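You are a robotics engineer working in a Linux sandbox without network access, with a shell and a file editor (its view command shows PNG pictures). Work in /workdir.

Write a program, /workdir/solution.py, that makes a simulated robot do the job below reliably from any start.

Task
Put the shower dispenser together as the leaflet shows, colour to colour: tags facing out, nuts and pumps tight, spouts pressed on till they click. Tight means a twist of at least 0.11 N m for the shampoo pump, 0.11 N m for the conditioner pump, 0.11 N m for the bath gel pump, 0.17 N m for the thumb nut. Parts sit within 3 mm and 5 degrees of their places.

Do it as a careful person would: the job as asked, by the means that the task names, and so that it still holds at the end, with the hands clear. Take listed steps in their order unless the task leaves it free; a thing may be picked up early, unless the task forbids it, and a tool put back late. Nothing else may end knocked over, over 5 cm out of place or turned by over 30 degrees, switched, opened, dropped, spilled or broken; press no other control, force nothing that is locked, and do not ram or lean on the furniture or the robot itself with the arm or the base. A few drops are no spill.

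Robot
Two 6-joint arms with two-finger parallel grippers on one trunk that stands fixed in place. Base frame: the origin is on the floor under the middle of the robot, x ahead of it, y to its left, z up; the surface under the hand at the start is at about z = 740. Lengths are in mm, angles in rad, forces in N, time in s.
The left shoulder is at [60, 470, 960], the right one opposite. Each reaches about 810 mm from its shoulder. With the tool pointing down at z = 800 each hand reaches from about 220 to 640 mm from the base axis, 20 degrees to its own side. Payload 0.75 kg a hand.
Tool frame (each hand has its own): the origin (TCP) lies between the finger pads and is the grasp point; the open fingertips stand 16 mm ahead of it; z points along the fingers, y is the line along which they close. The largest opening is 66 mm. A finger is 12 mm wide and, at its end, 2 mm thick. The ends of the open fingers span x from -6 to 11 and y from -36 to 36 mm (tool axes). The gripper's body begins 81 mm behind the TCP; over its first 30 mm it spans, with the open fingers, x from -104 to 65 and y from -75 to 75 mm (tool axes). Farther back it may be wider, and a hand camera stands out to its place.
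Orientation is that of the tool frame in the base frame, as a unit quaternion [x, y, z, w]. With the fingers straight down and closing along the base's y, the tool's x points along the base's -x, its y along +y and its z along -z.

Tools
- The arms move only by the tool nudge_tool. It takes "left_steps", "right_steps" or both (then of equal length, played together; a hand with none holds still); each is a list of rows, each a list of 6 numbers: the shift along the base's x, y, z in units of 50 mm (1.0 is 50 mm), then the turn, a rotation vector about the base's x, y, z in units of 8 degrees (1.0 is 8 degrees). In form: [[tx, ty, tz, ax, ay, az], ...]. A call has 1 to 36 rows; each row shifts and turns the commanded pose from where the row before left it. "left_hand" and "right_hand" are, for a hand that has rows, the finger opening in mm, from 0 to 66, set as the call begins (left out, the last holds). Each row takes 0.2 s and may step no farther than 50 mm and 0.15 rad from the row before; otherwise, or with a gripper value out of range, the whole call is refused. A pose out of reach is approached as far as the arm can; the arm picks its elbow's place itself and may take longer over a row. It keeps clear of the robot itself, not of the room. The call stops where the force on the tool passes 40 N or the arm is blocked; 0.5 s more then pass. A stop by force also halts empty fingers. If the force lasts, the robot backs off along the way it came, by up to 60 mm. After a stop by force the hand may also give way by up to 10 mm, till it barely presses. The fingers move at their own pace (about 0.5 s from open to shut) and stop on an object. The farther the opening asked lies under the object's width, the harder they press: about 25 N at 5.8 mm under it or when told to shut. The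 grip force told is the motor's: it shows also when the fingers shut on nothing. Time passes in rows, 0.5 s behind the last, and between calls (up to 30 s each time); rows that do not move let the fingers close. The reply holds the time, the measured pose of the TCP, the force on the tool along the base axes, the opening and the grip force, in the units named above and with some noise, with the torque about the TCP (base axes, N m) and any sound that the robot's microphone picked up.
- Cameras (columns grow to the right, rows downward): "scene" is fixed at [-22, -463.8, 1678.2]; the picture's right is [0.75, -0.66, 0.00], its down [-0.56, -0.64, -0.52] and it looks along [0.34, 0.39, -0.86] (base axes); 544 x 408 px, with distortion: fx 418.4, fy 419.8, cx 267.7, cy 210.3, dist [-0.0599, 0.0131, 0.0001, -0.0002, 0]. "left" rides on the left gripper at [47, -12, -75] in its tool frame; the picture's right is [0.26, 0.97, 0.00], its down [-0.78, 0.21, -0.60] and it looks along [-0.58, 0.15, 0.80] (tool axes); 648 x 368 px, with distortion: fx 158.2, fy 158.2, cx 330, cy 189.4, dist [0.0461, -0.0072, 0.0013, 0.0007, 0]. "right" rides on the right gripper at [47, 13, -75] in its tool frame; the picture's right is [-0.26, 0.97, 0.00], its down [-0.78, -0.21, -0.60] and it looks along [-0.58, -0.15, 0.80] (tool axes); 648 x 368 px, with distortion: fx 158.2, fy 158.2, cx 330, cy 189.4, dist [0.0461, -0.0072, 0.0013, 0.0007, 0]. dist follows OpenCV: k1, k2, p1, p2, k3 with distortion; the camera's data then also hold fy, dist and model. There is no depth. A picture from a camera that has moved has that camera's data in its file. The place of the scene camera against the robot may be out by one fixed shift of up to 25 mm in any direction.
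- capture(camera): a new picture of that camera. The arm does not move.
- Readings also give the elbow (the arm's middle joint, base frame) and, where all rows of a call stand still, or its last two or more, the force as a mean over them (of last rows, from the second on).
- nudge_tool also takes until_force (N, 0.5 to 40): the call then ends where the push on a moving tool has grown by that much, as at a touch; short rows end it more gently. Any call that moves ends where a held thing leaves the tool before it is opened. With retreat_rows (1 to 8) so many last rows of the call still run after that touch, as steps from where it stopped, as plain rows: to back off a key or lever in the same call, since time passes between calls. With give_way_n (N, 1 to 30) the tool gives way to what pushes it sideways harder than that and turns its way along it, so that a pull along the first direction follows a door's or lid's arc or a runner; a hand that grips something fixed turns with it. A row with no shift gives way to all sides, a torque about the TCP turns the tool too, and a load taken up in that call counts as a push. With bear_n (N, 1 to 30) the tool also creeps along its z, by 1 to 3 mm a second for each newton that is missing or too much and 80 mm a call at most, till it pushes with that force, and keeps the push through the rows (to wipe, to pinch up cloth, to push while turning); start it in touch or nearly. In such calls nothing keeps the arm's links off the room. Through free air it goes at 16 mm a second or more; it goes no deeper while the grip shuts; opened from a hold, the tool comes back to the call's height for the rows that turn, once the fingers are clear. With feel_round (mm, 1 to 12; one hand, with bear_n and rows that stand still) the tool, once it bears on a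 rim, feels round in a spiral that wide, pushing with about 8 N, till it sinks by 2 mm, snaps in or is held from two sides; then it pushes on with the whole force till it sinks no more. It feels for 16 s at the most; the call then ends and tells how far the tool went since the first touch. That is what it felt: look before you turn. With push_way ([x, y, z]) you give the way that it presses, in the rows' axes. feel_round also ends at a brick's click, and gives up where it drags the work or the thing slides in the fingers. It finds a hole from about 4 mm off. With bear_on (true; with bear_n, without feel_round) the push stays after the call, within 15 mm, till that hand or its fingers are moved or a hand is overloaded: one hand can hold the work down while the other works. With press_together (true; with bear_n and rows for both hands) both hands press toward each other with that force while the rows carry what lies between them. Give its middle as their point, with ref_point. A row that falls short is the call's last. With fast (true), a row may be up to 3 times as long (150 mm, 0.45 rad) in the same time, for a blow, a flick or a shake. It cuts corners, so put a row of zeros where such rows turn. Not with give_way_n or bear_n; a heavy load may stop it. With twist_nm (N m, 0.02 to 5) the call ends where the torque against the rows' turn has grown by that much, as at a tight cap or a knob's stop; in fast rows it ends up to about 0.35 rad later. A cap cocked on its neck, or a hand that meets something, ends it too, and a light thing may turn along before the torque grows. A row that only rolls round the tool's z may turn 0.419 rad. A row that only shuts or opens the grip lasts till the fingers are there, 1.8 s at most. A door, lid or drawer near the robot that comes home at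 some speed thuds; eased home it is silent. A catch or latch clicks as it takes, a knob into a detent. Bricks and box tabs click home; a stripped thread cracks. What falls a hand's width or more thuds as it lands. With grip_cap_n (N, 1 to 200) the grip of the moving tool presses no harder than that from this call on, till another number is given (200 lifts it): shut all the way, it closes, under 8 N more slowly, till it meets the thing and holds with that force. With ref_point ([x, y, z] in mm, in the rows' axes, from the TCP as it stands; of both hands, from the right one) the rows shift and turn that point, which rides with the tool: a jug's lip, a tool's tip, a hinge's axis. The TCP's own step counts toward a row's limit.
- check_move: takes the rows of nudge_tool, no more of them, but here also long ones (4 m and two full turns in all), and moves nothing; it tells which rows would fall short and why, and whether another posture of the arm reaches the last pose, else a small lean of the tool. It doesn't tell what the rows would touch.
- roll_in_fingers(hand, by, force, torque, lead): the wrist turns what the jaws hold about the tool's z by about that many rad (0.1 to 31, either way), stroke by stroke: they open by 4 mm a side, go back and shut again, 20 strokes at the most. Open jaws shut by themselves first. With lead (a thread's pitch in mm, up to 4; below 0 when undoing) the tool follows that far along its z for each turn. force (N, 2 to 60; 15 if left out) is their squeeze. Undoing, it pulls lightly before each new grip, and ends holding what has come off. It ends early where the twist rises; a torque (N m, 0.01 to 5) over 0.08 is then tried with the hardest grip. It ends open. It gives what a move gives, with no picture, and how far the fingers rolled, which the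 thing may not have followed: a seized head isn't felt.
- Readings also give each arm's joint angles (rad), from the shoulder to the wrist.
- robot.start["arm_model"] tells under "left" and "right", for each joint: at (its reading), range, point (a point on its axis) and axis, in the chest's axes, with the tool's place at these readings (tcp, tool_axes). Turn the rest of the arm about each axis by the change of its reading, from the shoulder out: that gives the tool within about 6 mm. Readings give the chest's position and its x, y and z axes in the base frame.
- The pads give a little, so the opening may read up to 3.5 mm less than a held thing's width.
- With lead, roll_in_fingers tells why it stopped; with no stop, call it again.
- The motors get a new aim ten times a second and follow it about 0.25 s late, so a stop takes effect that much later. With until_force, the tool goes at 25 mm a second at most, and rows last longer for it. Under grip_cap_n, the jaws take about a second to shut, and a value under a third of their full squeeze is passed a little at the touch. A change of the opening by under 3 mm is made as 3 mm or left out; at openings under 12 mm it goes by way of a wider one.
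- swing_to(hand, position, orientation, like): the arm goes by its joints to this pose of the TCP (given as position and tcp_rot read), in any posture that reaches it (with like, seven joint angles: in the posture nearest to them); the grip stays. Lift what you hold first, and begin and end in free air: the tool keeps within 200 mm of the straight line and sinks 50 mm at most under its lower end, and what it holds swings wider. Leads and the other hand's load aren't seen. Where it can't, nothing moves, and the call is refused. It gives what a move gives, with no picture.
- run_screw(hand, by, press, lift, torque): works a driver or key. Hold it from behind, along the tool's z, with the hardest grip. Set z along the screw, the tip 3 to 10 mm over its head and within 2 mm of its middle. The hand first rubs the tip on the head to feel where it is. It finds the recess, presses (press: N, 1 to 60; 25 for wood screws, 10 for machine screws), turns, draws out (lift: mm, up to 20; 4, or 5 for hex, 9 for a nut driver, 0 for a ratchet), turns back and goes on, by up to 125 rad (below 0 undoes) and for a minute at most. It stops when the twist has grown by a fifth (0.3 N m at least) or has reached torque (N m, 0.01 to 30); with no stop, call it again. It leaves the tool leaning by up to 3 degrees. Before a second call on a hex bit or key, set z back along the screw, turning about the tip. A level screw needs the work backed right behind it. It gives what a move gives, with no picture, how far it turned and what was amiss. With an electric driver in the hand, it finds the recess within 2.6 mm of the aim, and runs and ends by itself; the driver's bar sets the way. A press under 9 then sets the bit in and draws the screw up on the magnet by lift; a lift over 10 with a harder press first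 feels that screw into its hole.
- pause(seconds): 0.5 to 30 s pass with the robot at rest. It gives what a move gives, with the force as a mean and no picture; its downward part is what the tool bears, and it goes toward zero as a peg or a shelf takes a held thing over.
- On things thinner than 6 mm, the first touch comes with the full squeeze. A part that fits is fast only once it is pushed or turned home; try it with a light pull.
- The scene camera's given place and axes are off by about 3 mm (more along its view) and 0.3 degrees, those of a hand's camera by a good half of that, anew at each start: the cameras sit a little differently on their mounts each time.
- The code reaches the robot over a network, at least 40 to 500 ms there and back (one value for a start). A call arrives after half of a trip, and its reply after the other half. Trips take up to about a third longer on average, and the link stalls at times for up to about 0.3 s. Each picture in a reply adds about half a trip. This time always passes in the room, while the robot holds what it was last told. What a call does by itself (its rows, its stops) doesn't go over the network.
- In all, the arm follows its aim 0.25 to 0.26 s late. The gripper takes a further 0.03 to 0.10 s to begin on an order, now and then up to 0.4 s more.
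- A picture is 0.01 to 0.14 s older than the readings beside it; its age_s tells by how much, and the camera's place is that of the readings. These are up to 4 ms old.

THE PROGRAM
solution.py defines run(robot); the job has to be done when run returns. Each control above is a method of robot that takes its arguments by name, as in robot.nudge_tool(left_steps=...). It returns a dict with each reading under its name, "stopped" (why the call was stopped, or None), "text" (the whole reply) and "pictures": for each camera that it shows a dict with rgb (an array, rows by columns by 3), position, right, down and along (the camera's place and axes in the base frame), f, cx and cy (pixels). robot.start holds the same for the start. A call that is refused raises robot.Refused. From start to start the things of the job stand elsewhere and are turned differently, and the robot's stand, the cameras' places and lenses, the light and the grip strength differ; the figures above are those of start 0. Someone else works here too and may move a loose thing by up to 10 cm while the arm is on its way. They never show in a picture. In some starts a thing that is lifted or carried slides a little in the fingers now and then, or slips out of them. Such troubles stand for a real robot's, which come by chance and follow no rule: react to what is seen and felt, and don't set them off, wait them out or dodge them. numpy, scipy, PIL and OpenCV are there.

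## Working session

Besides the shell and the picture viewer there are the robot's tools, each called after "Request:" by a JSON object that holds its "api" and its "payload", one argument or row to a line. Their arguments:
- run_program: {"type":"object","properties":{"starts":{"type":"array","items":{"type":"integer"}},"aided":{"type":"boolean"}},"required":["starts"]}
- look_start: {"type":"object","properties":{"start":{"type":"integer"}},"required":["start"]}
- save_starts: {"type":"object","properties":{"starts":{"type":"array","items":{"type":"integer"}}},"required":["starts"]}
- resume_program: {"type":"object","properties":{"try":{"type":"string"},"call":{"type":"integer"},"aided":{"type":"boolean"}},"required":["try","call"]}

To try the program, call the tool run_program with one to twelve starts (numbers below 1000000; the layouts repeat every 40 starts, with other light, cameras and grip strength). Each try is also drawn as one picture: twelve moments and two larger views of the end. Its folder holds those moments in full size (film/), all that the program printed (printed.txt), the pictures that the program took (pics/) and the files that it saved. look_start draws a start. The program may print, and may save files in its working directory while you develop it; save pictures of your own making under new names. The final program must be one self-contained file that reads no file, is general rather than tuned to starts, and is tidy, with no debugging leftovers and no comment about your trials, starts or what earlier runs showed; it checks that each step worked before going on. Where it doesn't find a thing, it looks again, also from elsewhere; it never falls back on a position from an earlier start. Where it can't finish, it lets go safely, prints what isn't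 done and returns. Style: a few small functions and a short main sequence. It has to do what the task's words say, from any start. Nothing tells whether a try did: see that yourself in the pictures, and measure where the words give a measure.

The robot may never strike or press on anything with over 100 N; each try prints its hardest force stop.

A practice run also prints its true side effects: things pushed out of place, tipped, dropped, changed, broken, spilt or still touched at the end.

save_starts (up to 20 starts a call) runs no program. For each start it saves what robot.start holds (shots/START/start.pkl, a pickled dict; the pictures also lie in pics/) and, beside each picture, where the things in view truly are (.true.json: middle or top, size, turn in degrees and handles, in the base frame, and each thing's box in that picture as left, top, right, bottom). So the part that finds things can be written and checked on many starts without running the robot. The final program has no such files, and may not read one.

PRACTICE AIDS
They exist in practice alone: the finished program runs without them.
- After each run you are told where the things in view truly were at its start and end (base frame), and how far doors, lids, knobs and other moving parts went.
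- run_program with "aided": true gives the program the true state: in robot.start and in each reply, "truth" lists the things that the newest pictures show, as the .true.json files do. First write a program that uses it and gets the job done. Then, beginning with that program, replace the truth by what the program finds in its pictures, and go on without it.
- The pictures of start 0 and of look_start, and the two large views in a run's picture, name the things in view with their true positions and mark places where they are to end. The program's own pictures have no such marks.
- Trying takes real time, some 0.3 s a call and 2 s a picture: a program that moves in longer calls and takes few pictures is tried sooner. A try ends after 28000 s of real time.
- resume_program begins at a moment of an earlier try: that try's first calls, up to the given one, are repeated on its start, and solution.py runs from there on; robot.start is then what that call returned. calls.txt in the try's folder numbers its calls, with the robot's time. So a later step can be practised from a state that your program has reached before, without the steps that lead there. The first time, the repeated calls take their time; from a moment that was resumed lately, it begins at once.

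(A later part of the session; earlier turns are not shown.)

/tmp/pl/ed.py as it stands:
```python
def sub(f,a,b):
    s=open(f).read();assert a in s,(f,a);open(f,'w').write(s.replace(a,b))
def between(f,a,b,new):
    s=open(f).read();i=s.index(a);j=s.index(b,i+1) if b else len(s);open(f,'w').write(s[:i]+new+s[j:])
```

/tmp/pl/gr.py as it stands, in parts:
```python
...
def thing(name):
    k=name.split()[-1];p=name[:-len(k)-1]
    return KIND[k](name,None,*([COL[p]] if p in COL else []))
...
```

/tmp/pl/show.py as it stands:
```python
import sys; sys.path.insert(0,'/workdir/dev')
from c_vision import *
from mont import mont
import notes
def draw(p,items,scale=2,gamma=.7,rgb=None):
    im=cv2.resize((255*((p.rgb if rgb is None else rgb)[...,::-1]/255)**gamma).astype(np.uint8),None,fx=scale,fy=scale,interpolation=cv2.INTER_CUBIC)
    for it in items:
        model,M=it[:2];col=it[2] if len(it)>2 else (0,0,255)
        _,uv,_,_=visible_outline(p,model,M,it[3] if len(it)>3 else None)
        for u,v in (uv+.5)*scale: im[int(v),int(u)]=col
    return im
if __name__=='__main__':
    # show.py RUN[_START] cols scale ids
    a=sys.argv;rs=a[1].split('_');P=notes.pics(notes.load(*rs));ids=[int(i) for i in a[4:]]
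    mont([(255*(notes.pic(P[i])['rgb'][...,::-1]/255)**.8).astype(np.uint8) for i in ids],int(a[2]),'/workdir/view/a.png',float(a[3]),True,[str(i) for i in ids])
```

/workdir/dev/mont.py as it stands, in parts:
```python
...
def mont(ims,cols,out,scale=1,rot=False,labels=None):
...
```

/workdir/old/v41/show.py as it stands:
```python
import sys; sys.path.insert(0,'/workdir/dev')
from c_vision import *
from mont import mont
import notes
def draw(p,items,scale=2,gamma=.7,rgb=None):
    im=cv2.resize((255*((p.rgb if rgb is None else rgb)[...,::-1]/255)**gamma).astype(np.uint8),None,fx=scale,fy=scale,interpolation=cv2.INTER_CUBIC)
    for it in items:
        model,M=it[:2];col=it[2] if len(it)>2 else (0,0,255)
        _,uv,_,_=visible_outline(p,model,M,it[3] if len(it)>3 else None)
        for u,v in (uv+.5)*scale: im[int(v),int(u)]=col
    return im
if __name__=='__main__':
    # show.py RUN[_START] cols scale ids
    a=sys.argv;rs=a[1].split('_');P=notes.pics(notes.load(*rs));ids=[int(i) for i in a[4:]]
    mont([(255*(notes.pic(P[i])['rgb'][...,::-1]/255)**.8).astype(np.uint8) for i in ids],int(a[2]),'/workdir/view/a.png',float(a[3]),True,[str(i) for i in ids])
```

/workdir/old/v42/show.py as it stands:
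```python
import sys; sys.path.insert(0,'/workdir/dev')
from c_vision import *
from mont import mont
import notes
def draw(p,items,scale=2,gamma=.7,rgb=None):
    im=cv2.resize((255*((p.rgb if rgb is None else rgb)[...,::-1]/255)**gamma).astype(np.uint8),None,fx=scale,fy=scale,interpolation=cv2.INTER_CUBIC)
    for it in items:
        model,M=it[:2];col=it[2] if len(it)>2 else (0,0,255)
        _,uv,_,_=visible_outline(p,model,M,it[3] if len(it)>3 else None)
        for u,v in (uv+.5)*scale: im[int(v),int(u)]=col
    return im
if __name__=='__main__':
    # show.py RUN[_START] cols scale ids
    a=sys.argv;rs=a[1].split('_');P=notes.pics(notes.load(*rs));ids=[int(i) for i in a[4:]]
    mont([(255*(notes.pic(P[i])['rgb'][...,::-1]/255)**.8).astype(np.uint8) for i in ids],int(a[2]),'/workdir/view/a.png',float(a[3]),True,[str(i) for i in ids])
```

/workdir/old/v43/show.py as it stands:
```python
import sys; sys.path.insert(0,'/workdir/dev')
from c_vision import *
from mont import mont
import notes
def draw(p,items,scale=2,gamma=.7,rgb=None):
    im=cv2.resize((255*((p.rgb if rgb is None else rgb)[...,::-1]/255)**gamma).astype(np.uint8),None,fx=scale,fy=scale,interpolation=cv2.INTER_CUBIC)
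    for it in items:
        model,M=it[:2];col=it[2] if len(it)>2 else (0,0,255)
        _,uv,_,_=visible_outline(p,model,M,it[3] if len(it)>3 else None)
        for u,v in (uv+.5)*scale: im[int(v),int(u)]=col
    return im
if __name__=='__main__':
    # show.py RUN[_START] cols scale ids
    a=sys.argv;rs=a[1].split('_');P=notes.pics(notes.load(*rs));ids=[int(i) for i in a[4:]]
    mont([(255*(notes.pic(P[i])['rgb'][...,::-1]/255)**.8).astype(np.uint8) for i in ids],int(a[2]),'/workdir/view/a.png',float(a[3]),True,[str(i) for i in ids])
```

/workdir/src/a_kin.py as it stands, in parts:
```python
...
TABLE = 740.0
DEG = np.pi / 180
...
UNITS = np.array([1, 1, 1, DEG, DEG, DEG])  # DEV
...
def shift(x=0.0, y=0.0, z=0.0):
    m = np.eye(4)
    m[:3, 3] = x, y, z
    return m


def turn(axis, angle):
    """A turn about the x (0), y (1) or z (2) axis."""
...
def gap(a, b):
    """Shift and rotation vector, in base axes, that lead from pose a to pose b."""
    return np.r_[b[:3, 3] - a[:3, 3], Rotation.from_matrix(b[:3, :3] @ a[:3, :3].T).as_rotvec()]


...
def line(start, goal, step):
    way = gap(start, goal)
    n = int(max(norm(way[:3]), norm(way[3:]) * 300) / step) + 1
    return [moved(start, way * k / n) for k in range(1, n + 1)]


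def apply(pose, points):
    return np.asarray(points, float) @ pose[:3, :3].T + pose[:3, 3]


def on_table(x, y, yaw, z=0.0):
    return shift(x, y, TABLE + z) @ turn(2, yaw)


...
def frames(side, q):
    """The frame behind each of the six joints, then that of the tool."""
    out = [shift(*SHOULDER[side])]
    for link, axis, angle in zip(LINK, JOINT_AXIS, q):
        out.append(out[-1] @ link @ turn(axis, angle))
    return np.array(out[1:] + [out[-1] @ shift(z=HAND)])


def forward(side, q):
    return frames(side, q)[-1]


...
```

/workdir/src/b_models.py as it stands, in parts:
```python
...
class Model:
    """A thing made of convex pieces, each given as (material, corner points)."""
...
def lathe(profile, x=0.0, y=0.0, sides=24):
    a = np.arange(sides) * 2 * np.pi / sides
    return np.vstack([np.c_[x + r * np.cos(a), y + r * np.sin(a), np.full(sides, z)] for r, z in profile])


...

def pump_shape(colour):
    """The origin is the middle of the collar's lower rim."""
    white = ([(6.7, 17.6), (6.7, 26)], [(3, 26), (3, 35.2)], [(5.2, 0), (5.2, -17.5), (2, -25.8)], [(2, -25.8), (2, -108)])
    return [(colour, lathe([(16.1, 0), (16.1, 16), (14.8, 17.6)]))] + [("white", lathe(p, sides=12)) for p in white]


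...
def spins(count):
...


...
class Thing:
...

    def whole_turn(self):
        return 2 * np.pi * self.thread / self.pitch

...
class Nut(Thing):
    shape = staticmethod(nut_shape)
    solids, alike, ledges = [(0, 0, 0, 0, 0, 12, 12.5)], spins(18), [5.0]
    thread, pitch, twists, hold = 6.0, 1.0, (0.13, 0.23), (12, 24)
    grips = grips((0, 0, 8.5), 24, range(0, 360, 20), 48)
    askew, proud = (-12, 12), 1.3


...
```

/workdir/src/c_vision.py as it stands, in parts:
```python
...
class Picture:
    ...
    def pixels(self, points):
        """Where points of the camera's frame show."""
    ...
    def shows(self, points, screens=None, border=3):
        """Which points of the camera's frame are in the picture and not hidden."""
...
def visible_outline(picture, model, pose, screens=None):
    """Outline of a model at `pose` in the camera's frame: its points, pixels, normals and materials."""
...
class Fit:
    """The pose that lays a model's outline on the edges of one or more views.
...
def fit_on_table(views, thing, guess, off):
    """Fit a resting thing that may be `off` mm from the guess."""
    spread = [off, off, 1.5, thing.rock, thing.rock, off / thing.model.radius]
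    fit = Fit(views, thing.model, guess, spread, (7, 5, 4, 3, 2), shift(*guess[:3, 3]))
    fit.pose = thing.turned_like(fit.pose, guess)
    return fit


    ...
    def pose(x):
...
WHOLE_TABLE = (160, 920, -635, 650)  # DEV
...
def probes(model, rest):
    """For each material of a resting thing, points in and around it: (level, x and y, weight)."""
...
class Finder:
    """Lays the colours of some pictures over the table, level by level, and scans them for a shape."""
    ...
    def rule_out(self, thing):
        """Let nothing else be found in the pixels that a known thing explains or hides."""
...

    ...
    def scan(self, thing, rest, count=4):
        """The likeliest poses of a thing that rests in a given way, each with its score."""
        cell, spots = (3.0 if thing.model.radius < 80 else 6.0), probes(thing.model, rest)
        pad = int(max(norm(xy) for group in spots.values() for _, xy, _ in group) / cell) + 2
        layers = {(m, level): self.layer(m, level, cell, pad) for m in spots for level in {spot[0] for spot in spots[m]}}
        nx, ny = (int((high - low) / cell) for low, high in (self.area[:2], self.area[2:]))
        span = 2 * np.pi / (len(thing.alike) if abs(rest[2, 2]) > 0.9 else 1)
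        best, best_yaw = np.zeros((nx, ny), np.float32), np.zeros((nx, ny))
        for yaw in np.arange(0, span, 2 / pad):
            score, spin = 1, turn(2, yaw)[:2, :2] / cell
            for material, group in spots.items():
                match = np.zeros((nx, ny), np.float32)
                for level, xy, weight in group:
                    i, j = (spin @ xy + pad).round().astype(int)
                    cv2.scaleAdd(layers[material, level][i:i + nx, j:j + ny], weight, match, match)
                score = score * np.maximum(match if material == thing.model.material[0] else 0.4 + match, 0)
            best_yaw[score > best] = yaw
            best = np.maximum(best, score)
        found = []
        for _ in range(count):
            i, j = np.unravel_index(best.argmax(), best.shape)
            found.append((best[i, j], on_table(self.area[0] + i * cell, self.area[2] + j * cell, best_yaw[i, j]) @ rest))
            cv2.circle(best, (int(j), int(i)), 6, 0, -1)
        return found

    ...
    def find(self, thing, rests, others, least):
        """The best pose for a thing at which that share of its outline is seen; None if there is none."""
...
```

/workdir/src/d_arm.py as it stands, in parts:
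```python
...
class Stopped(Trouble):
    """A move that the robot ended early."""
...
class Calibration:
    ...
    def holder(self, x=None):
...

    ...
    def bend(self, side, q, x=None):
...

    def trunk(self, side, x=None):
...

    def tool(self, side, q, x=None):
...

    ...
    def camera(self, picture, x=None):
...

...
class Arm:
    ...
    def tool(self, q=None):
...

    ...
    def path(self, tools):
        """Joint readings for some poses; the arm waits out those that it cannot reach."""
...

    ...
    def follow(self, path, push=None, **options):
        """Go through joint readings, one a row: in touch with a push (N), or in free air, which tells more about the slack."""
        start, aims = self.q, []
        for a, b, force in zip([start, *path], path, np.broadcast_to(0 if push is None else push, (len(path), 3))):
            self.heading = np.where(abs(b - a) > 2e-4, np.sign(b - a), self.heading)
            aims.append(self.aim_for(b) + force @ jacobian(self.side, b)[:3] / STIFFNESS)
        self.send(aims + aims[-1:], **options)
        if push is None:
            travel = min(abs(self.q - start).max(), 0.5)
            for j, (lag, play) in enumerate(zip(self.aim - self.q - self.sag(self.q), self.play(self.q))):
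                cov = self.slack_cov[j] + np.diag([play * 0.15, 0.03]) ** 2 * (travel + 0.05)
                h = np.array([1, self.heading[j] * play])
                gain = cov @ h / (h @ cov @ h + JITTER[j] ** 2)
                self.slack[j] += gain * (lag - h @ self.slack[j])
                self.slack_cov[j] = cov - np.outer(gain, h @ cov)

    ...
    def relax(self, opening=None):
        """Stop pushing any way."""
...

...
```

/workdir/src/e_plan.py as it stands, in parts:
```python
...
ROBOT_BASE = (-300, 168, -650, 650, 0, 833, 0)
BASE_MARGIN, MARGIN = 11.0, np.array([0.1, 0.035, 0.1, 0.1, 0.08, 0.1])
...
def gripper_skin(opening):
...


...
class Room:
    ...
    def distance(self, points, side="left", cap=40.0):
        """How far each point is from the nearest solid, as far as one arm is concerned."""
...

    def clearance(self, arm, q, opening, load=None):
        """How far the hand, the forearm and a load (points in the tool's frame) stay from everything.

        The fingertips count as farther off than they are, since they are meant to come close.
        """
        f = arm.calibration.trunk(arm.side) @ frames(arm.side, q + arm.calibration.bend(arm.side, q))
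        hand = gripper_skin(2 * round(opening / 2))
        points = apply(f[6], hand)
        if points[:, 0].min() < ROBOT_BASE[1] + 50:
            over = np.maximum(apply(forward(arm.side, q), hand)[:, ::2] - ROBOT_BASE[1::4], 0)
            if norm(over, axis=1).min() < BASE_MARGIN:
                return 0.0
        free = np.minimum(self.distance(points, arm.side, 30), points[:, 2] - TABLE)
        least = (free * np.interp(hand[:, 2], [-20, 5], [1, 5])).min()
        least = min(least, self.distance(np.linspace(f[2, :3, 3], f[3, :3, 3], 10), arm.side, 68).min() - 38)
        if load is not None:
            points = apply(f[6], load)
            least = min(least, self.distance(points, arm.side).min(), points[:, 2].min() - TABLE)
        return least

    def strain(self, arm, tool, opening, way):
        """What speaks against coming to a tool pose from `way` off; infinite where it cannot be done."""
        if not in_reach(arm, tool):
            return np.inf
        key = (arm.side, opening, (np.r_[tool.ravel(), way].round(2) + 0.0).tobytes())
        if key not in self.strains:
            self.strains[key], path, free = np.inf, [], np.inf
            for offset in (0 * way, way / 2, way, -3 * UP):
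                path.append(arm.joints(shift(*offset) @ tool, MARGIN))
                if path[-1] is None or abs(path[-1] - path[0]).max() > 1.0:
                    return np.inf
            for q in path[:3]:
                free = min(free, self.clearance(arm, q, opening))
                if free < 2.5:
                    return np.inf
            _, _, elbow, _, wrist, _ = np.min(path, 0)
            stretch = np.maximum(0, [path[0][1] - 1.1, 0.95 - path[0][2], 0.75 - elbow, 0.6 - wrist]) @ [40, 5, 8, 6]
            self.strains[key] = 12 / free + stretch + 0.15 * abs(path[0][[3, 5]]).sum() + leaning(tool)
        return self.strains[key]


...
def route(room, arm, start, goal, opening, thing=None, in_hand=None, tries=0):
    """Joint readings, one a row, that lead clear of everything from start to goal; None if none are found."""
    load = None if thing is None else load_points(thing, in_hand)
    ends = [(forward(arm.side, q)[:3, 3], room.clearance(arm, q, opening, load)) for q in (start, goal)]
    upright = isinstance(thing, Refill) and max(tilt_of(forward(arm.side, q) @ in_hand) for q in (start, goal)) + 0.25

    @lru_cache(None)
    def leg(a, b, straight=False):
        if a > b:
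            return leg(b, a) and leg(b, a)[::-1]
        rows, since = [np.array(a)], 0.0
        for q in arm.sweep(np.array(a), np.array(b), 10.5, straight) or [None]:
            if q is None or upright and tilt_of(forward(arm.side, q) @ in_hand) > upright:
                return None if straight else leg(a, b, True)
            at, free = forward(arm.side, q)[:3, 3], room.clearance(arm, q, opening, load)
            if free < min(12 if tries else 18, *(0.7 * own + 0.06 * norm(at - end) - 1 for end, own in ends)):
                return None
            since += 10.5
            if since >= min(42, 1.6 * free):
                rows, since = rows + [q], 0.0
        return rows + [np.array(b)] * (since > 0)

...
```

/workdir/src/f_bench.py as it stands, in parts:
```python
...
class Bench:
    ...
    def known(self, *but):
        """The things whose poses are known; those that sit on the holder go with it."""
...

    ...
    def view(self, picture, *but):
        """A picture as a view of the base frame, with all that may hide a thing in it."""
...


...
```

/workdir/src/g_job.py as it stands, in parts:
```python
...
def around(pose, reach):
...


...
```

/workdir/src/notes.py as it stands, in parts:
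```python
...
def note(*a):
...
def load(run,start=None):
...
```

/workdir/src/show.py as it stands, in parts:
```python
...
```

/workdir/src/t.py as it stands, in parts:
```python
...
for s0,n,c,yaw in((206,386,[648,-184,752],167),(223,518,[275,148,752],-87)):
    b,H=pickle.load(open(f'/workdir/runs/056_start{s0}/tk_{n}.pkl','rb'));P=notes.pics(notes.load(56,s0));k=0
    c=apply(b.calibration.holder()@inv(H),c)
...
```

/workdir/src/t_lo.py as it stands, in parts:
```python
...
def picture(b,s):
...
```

View /workdir/view/a.png

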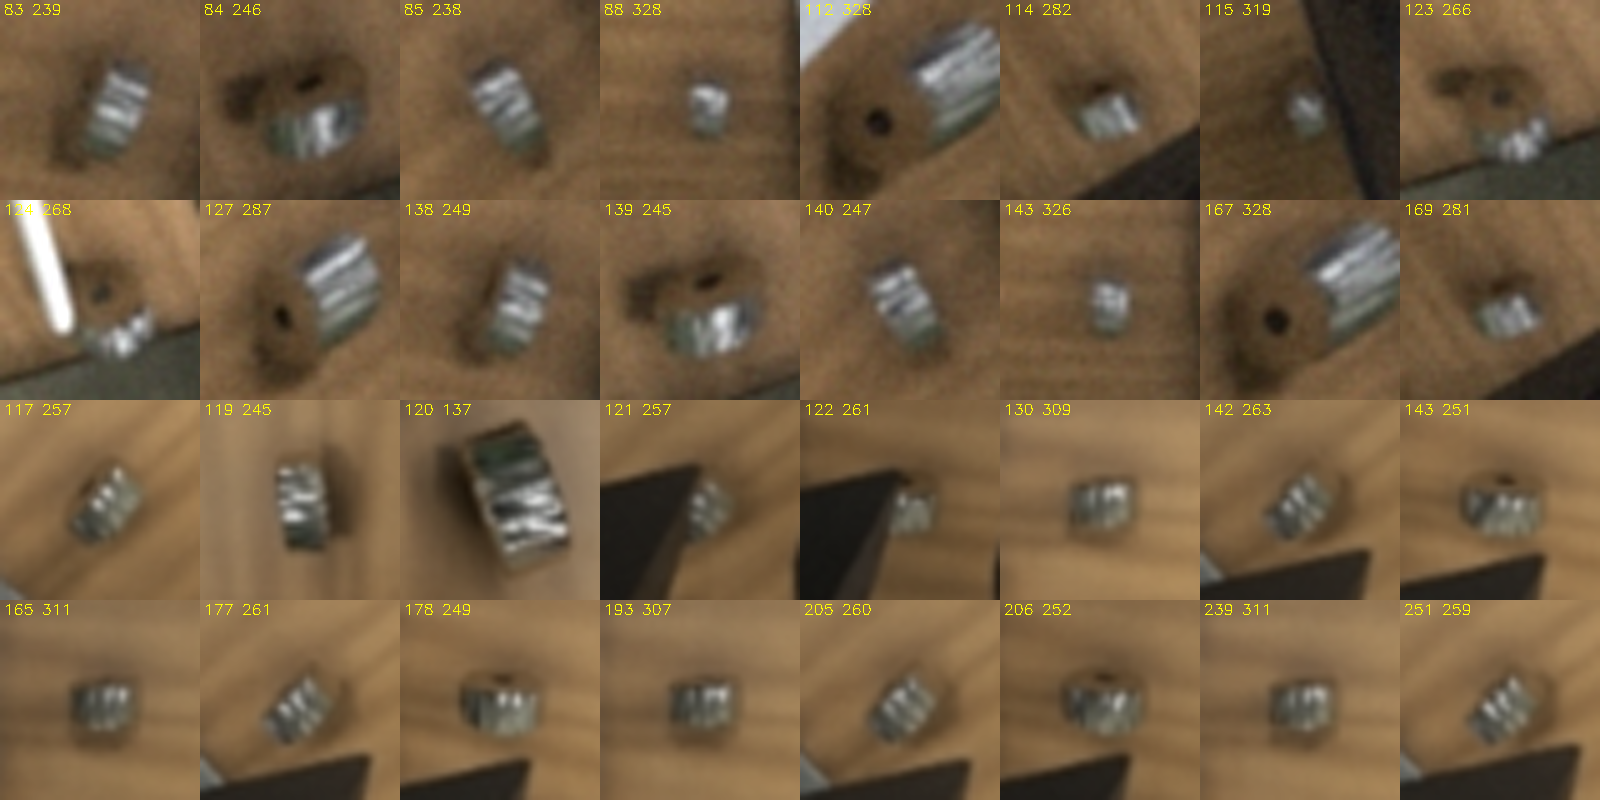

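```bash
cd /workdir/src; mkdir -p ../old/v56; cp [a-g]_*.py ../old/v56/; cat > e.py <<'E'
from ed import *
# nut on its rim
sub('b_models.py','def pump_shape(','''def knurl_shape():
    """What shows of a nut that stands on its rim: its flat faces mirror the table."""
    ring = lathe([(11.6, 0), (11.6, 11.5)], sides=18)
    return [("steel", apply(spin, np.r_[ring[[0, 1, 18, 19]], [[11, 2, 6]]])) for spin in spins(18)] + [("unseen", ring * [0.998, 0.998, 1])]


def pump_shape(''')
sub('b_models.py','''    def whole_turn(self):''','''    def looks(self, pose):
        return self.model

    def whole_turn(self):''')
sub('b_models.py','''    grips = grips((0, 0, 8.5), 24, range(0, 360, 20), 48)
    askew, proud = (-12, 12), 1.3
''','''    rests, flip = [shift(), shift(z=12) @ turn(1, 90 * DEG)], shift(z=11.5) @ turn(0, np.pi)
    grips = grips((0, 0, 8.5), 24, range(0, 360, 20), 48) + [grip for grip in grips((0, 0, 7), 24, range(0, 360, 20), 88, 3) if grip[1][2, 2] > -0.6]
    askew, proud, knurl, upside_down = (-12, 12), 1.3, Model(knurl_shape(), 1.2), False

    def looks(self, pose):
        return self.model if pose[2, 2] > 0.7 else self.knurl

    def turned_like(self, pose, other):
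        return super().turned_like(pose @ self.flip if pose[:3, 2] @ other[:3, 2] < 0 and pose[2, 2] < 0.7 else pose, other)
''')
sub('c_vision.py','fit = Fit(views, thing.model, guess, spread, (7, 5, 4, 3, 2)','fit = Fit(views, thing.looks(guess), guess, spread, (7, 5, 4, 3, 2)')
sub('c_vision.py','probes(thing.model, rest)\n        pad','probes(thing.looks(rest), rest)\n        pad')
E
python3 e.py; cat > t_rim.py <<'E'
from t_lo import *
for s0,n,c,yaw in((206,386,[648,-184,752],167),(223,518,[275,148,752],-87)):
    b,H=pickle.load(open(f'/workdir/runs/056_start{s0}/tk_{n}.pkl','rb'));P=notes.pics(notes.load(56,s0));k=0
    c=apply(b.calibration.holder()@inv(H),c);nut=[t for t in b.steps[3] if not t.done][0];nut.pose=nut.seat=None;print(s0,c)
    def tell(pose): return 'none' if pose is None else f"{(apply(pose,(0,0,5.75))-c).round(1)} ax {np.arctan2(*pose[1::-1,2])/DEG%180:.0f} up {pose[2,2]:.1f}"
    for ids in ([[83,84],[83,84,85],[138,139,140],range(86,98)] if s0==206 else [[117,118],[117,118,119],[142,143],range(124,136)]):
        pics=[picture(b,P[i]) for i in ids];F=Finder(pics,[b.calibration.camera(p) for p in pics],around(shift(*c),170) if len(ids)<5 else WHOLE_TABLE)
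        for t in b.known(): F.rule_out(t)
        for r in nut.rests:
            F.last=None;pose=F.find(nut,[r],b.known(),.25);print('  ',list(ids)[:3],F.last,tell(pose),[round(float(s),2) for s,_ in F.scan(nut,r)])
    for i,s in enumerate(P):
        if s['n']<=n or k>=8: continue
        p=picture(b,s);v=b.view(p);x=apply(v[1],[c])
        if p.shows(x,v[2],22)[0] and norm(x)<300:
            k+=1;o=[]
            for r in nut.rests:
                f=max((fit_on_table([v],nut,g,5) for _,g in Finder([p],[inv(v[1])],around(shift(*c),24)).scan(nut,r,3)),key=Fit.worth);o.append(f'{f.share:.2f} {f.count} {tell(f.pose)}')
            print('    ',i,int(norm(x)),' | '.join(o))
E
export OMP_NUM_THREADS=1; python3 t_rim.py
```

```text
206 [ 647.27 -181.43  752.  ]
   [83, 84] None none [0.2, 0.2, 0.15, 0.13]
   [83, 84] [0.54 0.76] [-0.9  0.8  0.3] ax 77 up 0.0 [0.54, 0.44, 0.3, 0.28]
   [83, 84, 85] None none [0.21, 0.18, 0.15, 0.13]
   [83, 84, 85] [0.57 0.7 ] [-0.9  0.8  0.3] ax 77 up 0.0 [0.57, 0.45, 0.35, 0.3]
   [138, 139, 140] None none [0.21, 0.18, 0.14, 0.14]
   [138, 139, 140] [0.56 0.77] [-0.4  0.4  1.2] ax 75 up 0.0 [0.58, 0.56, 0.45, 0.35]
   [86, 87, 88] None none [0.3, 0.28, 0.26, 0.25]
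   [86, 87, 88] [0.51 0.65] [-0.8  0.9  0.6] ax 74 up 0.0 [0.61, 0.59, 0.51, 0.47]
     83 239 0.26 15 [-1.  -1.6 -6.4] ax 88 up 1.0 | 0.83 39 [ 0.2  0.6 -0.1] ax 77 up 0.0
     84 245 0.41 26 [ 1.3  5.2 -6.3] ax 16 up 1.0 | 0.42 13 [-0.9 16.1 -0.1] ax 151 up -0.0
     85 238 0.38 23 [-0.9 -5.3 -6.3] ax 134 up 1.0 | 0.62 28 [ 4.9 -1.4 -0.1] ax 74 up -0.0
     114 281 0.43 20 [ 1.  -0.8 -6.5] ax 113 up 1.0 | 0.70 30 [-3.4  1.3 -0.2] ax 81 up -0.0
     123 265 0.20 10 [ 4.5 21.9 -6.1] ax 54 up 1.0 | 0.62 25 [0.9 1.3 0.3] ax 69 up -0.0
     124 268 0.38 18 [19.6 -4.4 -6.6] ax 153 up 1.0 | 0.45 19 [ 10.1 -13.4  -0.2] ax 174 up -0.0
     127 287 0.37 25 [ 1.4  9.3 -6.4] ax 40 up 1.0 | 0.32 12 [1.  6.5 0.1] ax 119 up -0.0
     138 249 0.42 25 [-0.  -1.8 -6.4] ax 72 up 1.0 | 0.89 42 [ 0.1  0.8 -0. ] ax 77 up -0.0
223 [275.69 145.47 752.  ]
   [117, 118] None none [0.23, 0.19, 0.15, 0.14]
   [117, 118] [0.7 0.8] [-1.3 -1.2 -0.1] ax 177 up 0.0 [0.7, 0.64, 0.41, 0.38]
   [117, 118, 119] None none [0.22, 0.19, 0.15, 0.14]
   [117, 118, 119] [0.73 0.82] [-0.9 -2.2 -0.5] ax 177 up -0.0 [0.73, 0.64, 0.49, 0.38]
   [142, 143] None none [0.23, 0.2, 0.15, 0.14]
   [142, 143] [0.63 0.73] [-1.2 -1.3 -0.1] ax 178 up 0.0 [0.68, 0.63, 0.36, 0.36]
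   [124, 125, 126] None none [0.42, 0.33, 0.26, 0.24]
   [124, 125, 126] [0.65 0.76] [-1.3 -4.3  0.5] ax 2 up 0.0 [0.69, 0.65, 0.65, 0.64]
     117 256 0.46 26 [-2.1 -2.1 -6.4] ax 36 up 1.0 | 0.88 43 [-1.6 -1.9  0.1] ax 173 up -0.0
     119 244 0.31 18 [-5.2 -1.7 -6.2] ax 39 up 1.0 | 0.58 18 [ 0.1 -2.2  0. ] ax 1 up 0.0
     120 136 0.33 25 [-7.4  1.2 -6.2] ax 108 up 1.0 | 0.49 18 [-0.1 -3.8  0. ] ax 8 up 0.0
     121 257 0.89 16 [-1.8 -4.6 -6.3] ax 40 up 1.0 | 0.50 10 [ 2.7 -4.2 -0.2] ax 22 up -0.0
     122 260 0.26 11 [10.9 10.  -6.4] ax 25 up 1.0 | 0.36 5 [-3.7  4.7 -0.3] ax 97 up -0.0
     142 262 0.64 35 [ 2.3 -3.  -6.3] ax 116 up 1.0 | 0.79 27 [-1.5 -3.8 -0. ] ax 175 up 0.0
     143 250 0.41 22 [ 1.6 -4.1 -6.3] ax 85 up 1.0 | 0.78 31 [-1.3  0.8 -0.1] ax 179 up 0.0
     177 260 0.58 32 [ 2.5 -3.4 -6.3] ax 105 up 1.0 | 0.84 31 [-1.7 -4.1  0.1] ax 173 up -0.0
```

```bash
cd /workdir/src; cat > t.py <<'E'
from t_lo import *
from show import draw,mont
ims=[];ids=[]
for s0,n,c,yaw,I in((206,386,[647,-181,752],77,(83,84,112,127)),(223,518,[275,142,752],3,(117,119,120,143))):
    b,H=pickle.load(open(f'/workdir/runs/056_start{s0}/tk_{n}.pkl','rb'));P=notes.pics(notes.load(56,s0));nut=[t for t in b.steps[3] if not t.done][0];nut.pose=nut.seat=None
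    g=on_table(*c[:2],yaw*DEG)@shift(-5.75)@nut.rests[1]
    for i in I:
        p=picture(b,P[i]);v=b.view(p);f=fit_on_table([v],nut,g,5);u,w=p.pixels(apply(v[1],[c]))[0].astype(int)*8
        im=draw(p,[],8);_,uv,nn,_=visible_outline(p,nut.knurl,v[1]@f.pose,v[2])
        for a,d in zip((uv+.5)*8,nn): cv2.line(im,tuple(a.astype(int).tolist()),tuple((a+6*d).astype(int).tolist()),(0,0,255),1)
        ims.append(im[w-170:w+170,u-170:u+170]);ids.append(f'{i} {f.share:.2f} {f.count}')
mont(ims,4,'/workdir/view/a.png',1,True,ids)
E
python3 t.py
```

```text
(no output)
```

View /workdir/view/a.png

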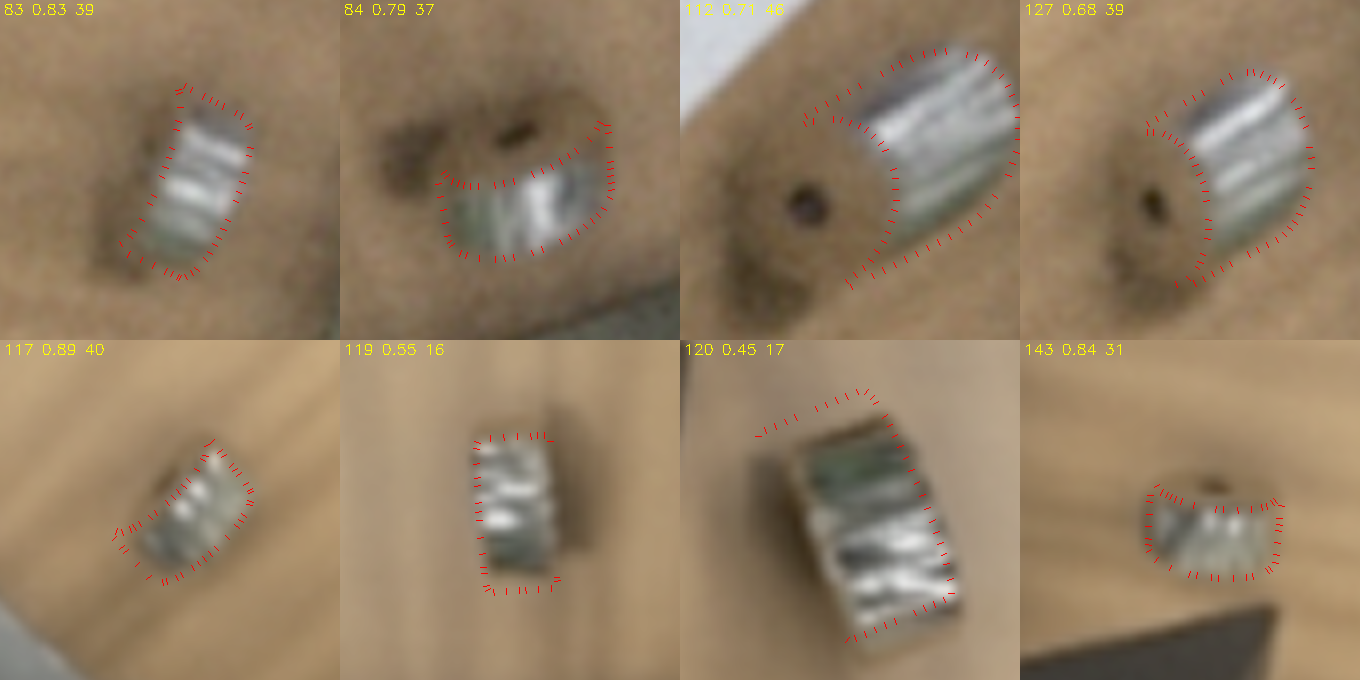

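```bash
cd /workdir/src; cat > e.py <<'E'
from ed import *
between('b_models.py','    ring = lathe([(11.6','def pump_shape','''    ring = lathe([(10.9, 0), (10.9, 11.5)], sides=18)
    rib = np.r_[ring[[0, 1, 18, 19]], [[10.3, 1.8, 6]]]
    return [("steel", apply(spin, rib)) for spin in spins(18)] + [("none", ring * [0.998, 0.998, 1])]


''')
between('b_models.py','    rests, flip = [shift(), shift(z=12)','    def looks(self, pose):\n        return self.model if','''    on_rim, flip = shift(z=12) @ turn(1, 90 * DEG), shift(z=11.5) @ turn(0, np.pi)
    grips = (grips((0, 0, 8.5), 24, range(0, 360, 20), 48)
             + [grip for grip in grips((0, 0, 7), 24, range(0, 360, 20), 88, 3) if grip[1][2, 2] > -0.6])
    askew, proud, knurl, upside_down = (-12, 12), 1.3, Model(knurl_shape(), 1.2), False

    @property
    def rests(self):
        return [shift(), self.on_rim][:1 if self.last_seen is None else 2]

''')
# fingertips in transit
between('e_plan.py','    def clearance(','    def strain(','''    def clearances(self, arm, q, opening, load=None):
        """How far the hand, the forearm and a load (points in the tool's frame) stay from everything: two figures.

        In the first the fingertips count as farther off than they are, since in a grasp they are meant to come close.
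        """
        f = arm.calibration.trunk(arm.side) @ frames(arm.side, q + arm.calibration.bend(arm.side, q))
        hand = gripper_skin(2 * round(opening / 2))
        points = apply(f[6], hand)
        if points[:, 0].min() < ROBOT_BASE[1] + 50:
            over = np.maximum(apply(forward(arm.side, q), hand)[:, ::2] - ROBOT_BASE[1::4], 0)
            if norm(over, axis=1).min() < BASE_MARGIN:
                return np.zeros(2)
        free = np.minimum(self.distance(points, arm.side, 30), points[:, 2] - TABLE)
        least = self.distance(np.linspace(f[2, :3, 3], f[3, :3, 3], 10), arm.side, 68).min() - 38
        if load is not None:
            points = apply(f[6], load)
            least = min(least, self.distance(points, arm.side).min(), points[:, 2].min() - TABLE)
        return np.minimum(least, [(free * np.interp(hand[:, 2], [-20, 5], [1, 5])).min(), free.min()])

    def clearance(self, arm, q, opening):
        return self.clearances(arm, q, opening)[0]

''')
sub('e_plan.py','room.clearance(arm, q, opening, load)','room.clearances(arm, q, opening, load)')
sub('e_plan.py','''            if free < min(12 if tries else 18, *(0.7 * own + 0.06 * norm(at - end) - 1 for end, own in ends)):''',
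'''            if any(free < np.minimum(*(0.7 * own + 0.06 * norm(at - end) - 1 for end, own in ends)).clip(max=12 if tries else 18)):''')
sub('e_plan.py','min(42, 1.6 * free)','min(42, 1.6 * free[1])')
# held up
sub('d_arm.py','''        if push is None:
            travel =''','''        if push is None:
            if norm(np.maximum(gap(self.tool(path[-1]), self.tool())[:3], [-np.inf, -np.inf, 0])) > 20:
                note('held up', gap(self.tool(path[-1]), self.tool()) / UNITS)  # DEV
                self.relax()
                raise Stopped(f"the {self.side} arm was held up")
            if norm(np.maximum(gap(self.tool(path[-1]), self.tool())[:3], [-np.inf, -np.inf, 0])) > 12: note('late', gap(self.tool(path[-1]), self.tool()) / UNITS)  # DEV
            travel =''')
E
python3 e.py; export OMP_NUM_THREADS=1; python3 t_rim.py | cut -c1-130; grep -n "clearance(" *.py | grep -v "^[a-g]_" | head; cat why.py t_plan.py; grep -n "first_pose\|\.clearance(" [a-g]_*.py | cut -c1-170
```

```text
206 [ 647.27 -181.43  752.  ]
   [83, 84] None none [0.2, 0.2, 0.15, 0.13]
   [83, 84] [0.58 0.75] [-0.6  1.   0.5] ax 77 up -0.0 [0.58, 0.43, 0.32, 0.32]
   [83, 84, 85] None none [0.21, 0.18, 0.15, 0.13]
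   [83, 84, 85] [0.58 0.79] [-0.4  0.6  1. ] ax 76 up -0.0 [0.58, 0.46, 0.31, 0.31]
   [138, 139, 140] None none [0.21, 0.18, 0.14, 0.14]
   [138, 139, 140] [0.57 0.7 ] [-0.6  0.6  1.3] ax 75 up 0.0 [0.59, 0.57, 0.46, 0.4]
   [86, 87, 88] None none [0.3, 0.28, 0.26, 0.25]
   [86, 87, 88] [0.51 0.76] [-0.3  1.1  0.8] ax 74 up 0.0 [0.62, 0.58, 0.51, 0.5]
     83 239 0.26 15 [-1.  -1.6 -6.4] ax 88 up 1.0 | 0.83 38 [-0.2  0.9 -0.1] ax 79 up -0.0
     84 245 0.41 26 [ 1.3  5.2 -6.3] ax 16 up 1.0 | 0.70 32 [-0.3  1.3  0.3] ax 73 up -0.0
     85 238 0.38 23 [-0.9 -5.3 -6.3] ax 134 up 1.0 | 0.88 43 [0.1 0.3 0.1] ax 76 up -0.0
     114 281 0.43 20 [ 1.  -0.8 -6.5] ax 113 up 1.0 | 0.82 28 [-2.5  1.6 -0.1] ax 82 up -0.0
     123 265 0.20 10 [ 4.5 21.9 -6.1] ax 54 up 1.0 | 0.63 26 [0.8 2.2 0.6] ax 68 up -0.0
     124 268 0.38 18 [19.6 -4.4 -6.6] ax 153 up 1.0 | 0.54 22 [  9.4 -15.    0.5] ax 176 up 0.0
     127 287 0.37 25 [ 1.4  9.3 -6.4] ax 40 up 1.0 | 0.64 35 [ 1.5  1.7 -0.1] ax 77 up 0.0
     138 249 0.42 25 [-0.  -1.8 -6.4] ax 72 up 1.0 | 0.73 33 [-0.3  1.3 -0.3] ax 79 up -0.0
223 [275.69 145.47 752.  ]
   [117, 118] None none [0.23, 0.19, 0.15, 0.14]
   [117, 118] [0.73 0.91] [-1.1 -1.5 -0. ] ax 175 up -0.0 [0.73, 0.64, 0.41, 0.41]
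   [117, 118, 119] None none [0.22, 0.19, 0.15, 0.14]
   [117, 118, 119] [0.77 0.83] [-0.8 -1.8 -0.3] ax 177 up -0.0 [0.77, 0.64, 0.48, 0.44]
   [142, 143] None none [0.23, 0.2, 0.15, 0.14]
   [142, 143] [0.68 0.81] [-1.2 -2.4 -0. ] ax 175 up -0.0 [0.69, 0.68, 0.39, 0.37]
   [124, 125, 126] None none [0.42, 0.33, 0.26, 0.24]
   [124, 125, 126] [0.69 0.78] [-1.3 -3.7  0.8] ax 179 up 0.0 [0.69, 0.69, 0.67, 0.64]
     117 256 0.46 26 [-2.1 -2.1 -6.4] ax 36 up 1.0 | 0.91 40 [-0.9 -1.5 -0.2] ax 176 up -0.0
     119 244 0.31 18 [-5.2 -1.7 -6.2] ax 39 up 1.0 | 0.70 28 [ 0.2 -1.6 -0.1] ax 3 up -0.0
     120 136 0.33 25 [-7.4  1.2 -6.2] ax 108 up 1.0 | 0.53 31 [-1.3  0.7 -0.2] ax 5 up -0.0
     121 257 0.89 16 [-1.8 -4.6 -6.3] ax 40 up 1.0 | 0.65 13 [ 2.1 -3.9 -0.3] ax 16 up -0.0
     122 260 0.26 11 [10.9 10.  -6.4] ax 25 up 1.0 | 0.54 13 [-3.   1.4 -0.1] ax 103 up 0.0
     142 262 0.64 35 [ 2.3 -3.  -6.3] ax 116 up 1.0 | 0.90 35 [-1.1 -2.9 -0.1] ax 176 up -0.0
     143 250 0.41 22 [ 1.6 -4.1 -6.3] ax 85 up 1.0 | 0.72 29 [-0.9  0.  -0. ] ax 178 up 0.0
     177 260 0.58 32 [ 2.5 -3.4 -6.3] ax 105 up 1.0 | 0.79 31 [-1.3 -3.6 -0.1] ax 175 up -0.0
e.py:19:between('e_plan.py','    def clearance(','    def strain(','''    def clearances(self, arm, q, opening, load=None):
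e.py:38:    def clearance(self, arm, q, opening):
e.py:42:sub('e_plan.py','room.clearance(arm, q, opening, load)','room.clearances(arm, q, opening, load)')
final.py:1092:    def clearance(self, arm, q, opening, load=None):
final.py:1124:                free = min(free, self.clearance(arm, q, opening))
final.py:1177:    ends = [(forward(arm.side, q)[:3, 3], room.clearance(arm, q, opening, load)) for q in (start, goal)]
final.py:1188:            at, free = forward(arm.side, q)[:3, 3], room.clearance(arm, q, opening, load)
final.py:2098:            free = [min(room.clearance(arm, q, arm.opening) for q in path[len(path) // 2:]) for path in paths]
hook3.py:6:        yield max(([a,q2,q3,0,q5,0] for a in np.arange(-.2,.7,.05)),key=lambda q:bench.room().clearance(arm,np.array(q),40))
t_nw.py:7:            if not a.parked: print(s,n,a.side,'empty',a.q.round(2),b.room().clearance(a,a.q,a.opening))
from ck import *
import time
def why(b,p):
    room=b.room(p);G=b.calibration.holder()@p.place@shift(z=p.thread);t=time.time()
    tk=list(takes(room,all_holds(b.arms,p),p,p.pose));print(p.name,six_of(p.pose)/UNITS,'takes',len(tk),[(h.arm.side[0],h.width,round(h.cost,1)) for h in tk[:3]],'puts',[(h.arm.side[0],round(h.cost,1)) for h in islice(puts(room,all_holds(b.arms,p),p,G,p.ledges),3)],round(time.time()-t,1))
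    for c in transfers(room,b.arms,tk,p,G):
        a=c.arm;load=load_points(p,inv(c.grip));t=time.time()
        print('  ',a.side,c.width,round(c.cost,1),c.pose[:3,3].round(),'way',c.then.way.round(),'free',[round(room.clearance(a,q,c.width,load),1) for q in(above(c.then),above(c))],bool(route(room,a,above(c.then),above(c),c.width,p,inv(c.grip))),bool(route(b.room(),a,a.q,above(c.then),c.width+WIDE)),round(time.time()-t,1))
if __name__=='__main__':
    for s,n in((61,'conditioner pump'),(79,'shampoo pump'),(75,'shampoo tag')):
        b=ck(40,s);why(b,named(b,n))
    b=ck(40,61);a=b.arms[1];room=b.room();t=time.time()
    for _ in range(200): room.clearance(a,a.q,30)
    print((time.time()-t)/200)
from data import *
import survey,time,os
NAME={v:k for k,v in COL.items()}
class PA(Arm):
    def __init__(s,side,cal): s.side=side;s.calibration=cal;s.q=home(s)
def parts():
    def three(K,y,z): return [K(NAME[c]+' '+K.__name__.lower(),shift(x,y,z),c) for c,x in BAY.items()]
    return [three(Tag,CLIP,8),three(Refill,ROW,8),[Plate('lock plate',shift(0,ROW,121.5))],[Nut('thumb nut',shift(x,ROW,127.5)) for x in(-POST,POST)],three(Pump,ROW,132),three(Spout,ROW,158)]
def layout(s):
    T=survey.things(s);steps=parts();P=sum(steps,[]);H=Holder('dispenser holder');th=[H,*P,PlateRest('rest'),TagStand('tag stand'),PumpStand('pump stand'),Leaflet('leaflet'),Roll('roll')]
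    f=f'/workdir/view/found_{s}.pkl';F=pickle.load(open(f,'rb')) if os.path.exists(f) else []
    for t in th:
        c=[x for x in T if x['name']==t.name];g=[x for x in F if x[0]==t.name and x[1] is not None]
        if g and (isinstance(t,(Pump,Fixture)) or not c): t.pose=g[0][1]
        elif c:
            t.pose=true_pose(c[0]);T.remove(c[0])
            if isinstance(t,Pump): t.pose=shift(*c[0]['centre'])@turn(2,(c[0]['yaw']-90)*DEG)@turn(1,c[0]['tilt']*DEG)@shift(z=37)
    th[-5].pose=P[6].pose@shift(z=-12)
    return H,steps,th
def RM(th,but=None): return Room({t:t.pose for t in th if t.pose is not None and t is not but})
if __name__=='__main__':
  notes.STATE['f']=open('/tmp/tp_notes'+sys.argv[1],'w')
  for s in map(int,sys.argv[1:]):
    H,steps,th=layout(s);cal=Calibration();arms=[PA(x,cal) for x in SHOULDER];out=[];t0=time.time();H0=H.pose;note('start',s)
    for k in range(3):
        b=best_pull(arms,steps,{t:t.pose for t in th if t.pose is not None},H)
        if b is None: break
        H.pose=b[1];g=gap(H0,H.pose)/UNITS;out.append(f'PULL({g[0]:.0f},{g[1]:.0f},{g[5]:.0f})')
    t1=time.time()
    for step in steps:
        side=SHOULDER['left' if isinstance(step[0],(Tag,Refill,Plate)) else 'right']
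        for p in sorted(step,key=lambda p:-norm((H.pose@p.place)[:3,3]-side)):
            G=H.pose@p.place@shift(z=p.thread);o=type(p).__name__[:2]
            for k in range(3):
                if p.pose is None: o+='?';break
                room=RM(th,p);tk=list(takes(room,all_holds(arms,p),p,p.pose));m=None
                for c in transfers(room,arms,tk,p,G):
                    a=c.arm;q1=a.joints(shift(*c.then.way)@c.then.pose@c.grip);direct=norm((c.pose-G)[:3,3])<1;q2=a.joints(shift(*c.way)@c.pose@c.grip)
                    if not route(RM(th),a,a.q,q1,min(66,c.width+WIDE)): o+='a'
                    elif not route(room,a,q1,q2,c.width,p,inv(c.grip)): o+='b'
                    else: m=c;break
                if m is None:
                    o+=f'!FAIL({p.name[:4]} {p.pose[0,3]:.0f},{p.pose[1,3]:.0f} takes {len(tk)} free {len(list(takes(RM([t for t in th if t.place is None]),all_holds(arms,p),p,p.pose)))} puts {len(list(islice(puts(room,all_holds(arms,p),p,G,p.ledges),3)))})';break
                o+=f"{a.side[0].upper()}{m.cost:.0f}";[setattr(x,'q',home(x)) for x in arms];a.q=q2;p.pose=m.pose
                if direct: break
                p.pose=shift(z=-SET_DOWN)@min((m.pose@x for x in p.alike),key=lambda x:x[2,0].round(3));o+='>'
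            p.pose=H.pose@p.place
            if p.thread:
                b=best_stroke(RM(th,p),arms,p,p.pose);o+=f'[{180-tilt_of(b[2])/DEG:.0f}:{b[3]-b[4]:.1f}]'.replace('[0:5.5]','') if b[0] else '[FAIL]'
            out+=[o]*(len(o)>4)
    print(s,*out,round(t1-t0),round(time.time()-t1),flush=True)
b_models.py:291:    first_pose = None
e_plan.py:94:                free = min(free, self.clearance(arm, q, opening))
e_plan.py:385:    goals = [moved(stand.first_pose, [*apply(turn(2, angle * DEG), (length, 0, 0)), 0, 0, yaw * DEG])
e_plan.py:389:        cost = max(touches) - touches[0] + norm(gap(stand.first_pose, way[-1]) * [1, 1, 0, 0, 0, 100]) / 20
f_bench.py:52:    widths = sorted({wanted, arm.opening}, key=lambda width: -min(8, room.clearance(arm, arm.q, width)) - 2 * (width == wanted))
f_bench.py:86:        if q is not None and room.clearance(arm, q, opening) > 15 and route(room, arm, arm.q, q, opening, arm.held, arm.in_hand):
g_job.py:506:        thing.first_pose = thing.pose if thing.first_pose is None else thing.first_pose
g_job.py:554:    stand, first = bench.stand, bench.stand.first_pose
g_job.py:577:            free = [min(room.clearance(arm, q, arm.opening) for q in path[len(path) // 2:]) for path in paths]
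```

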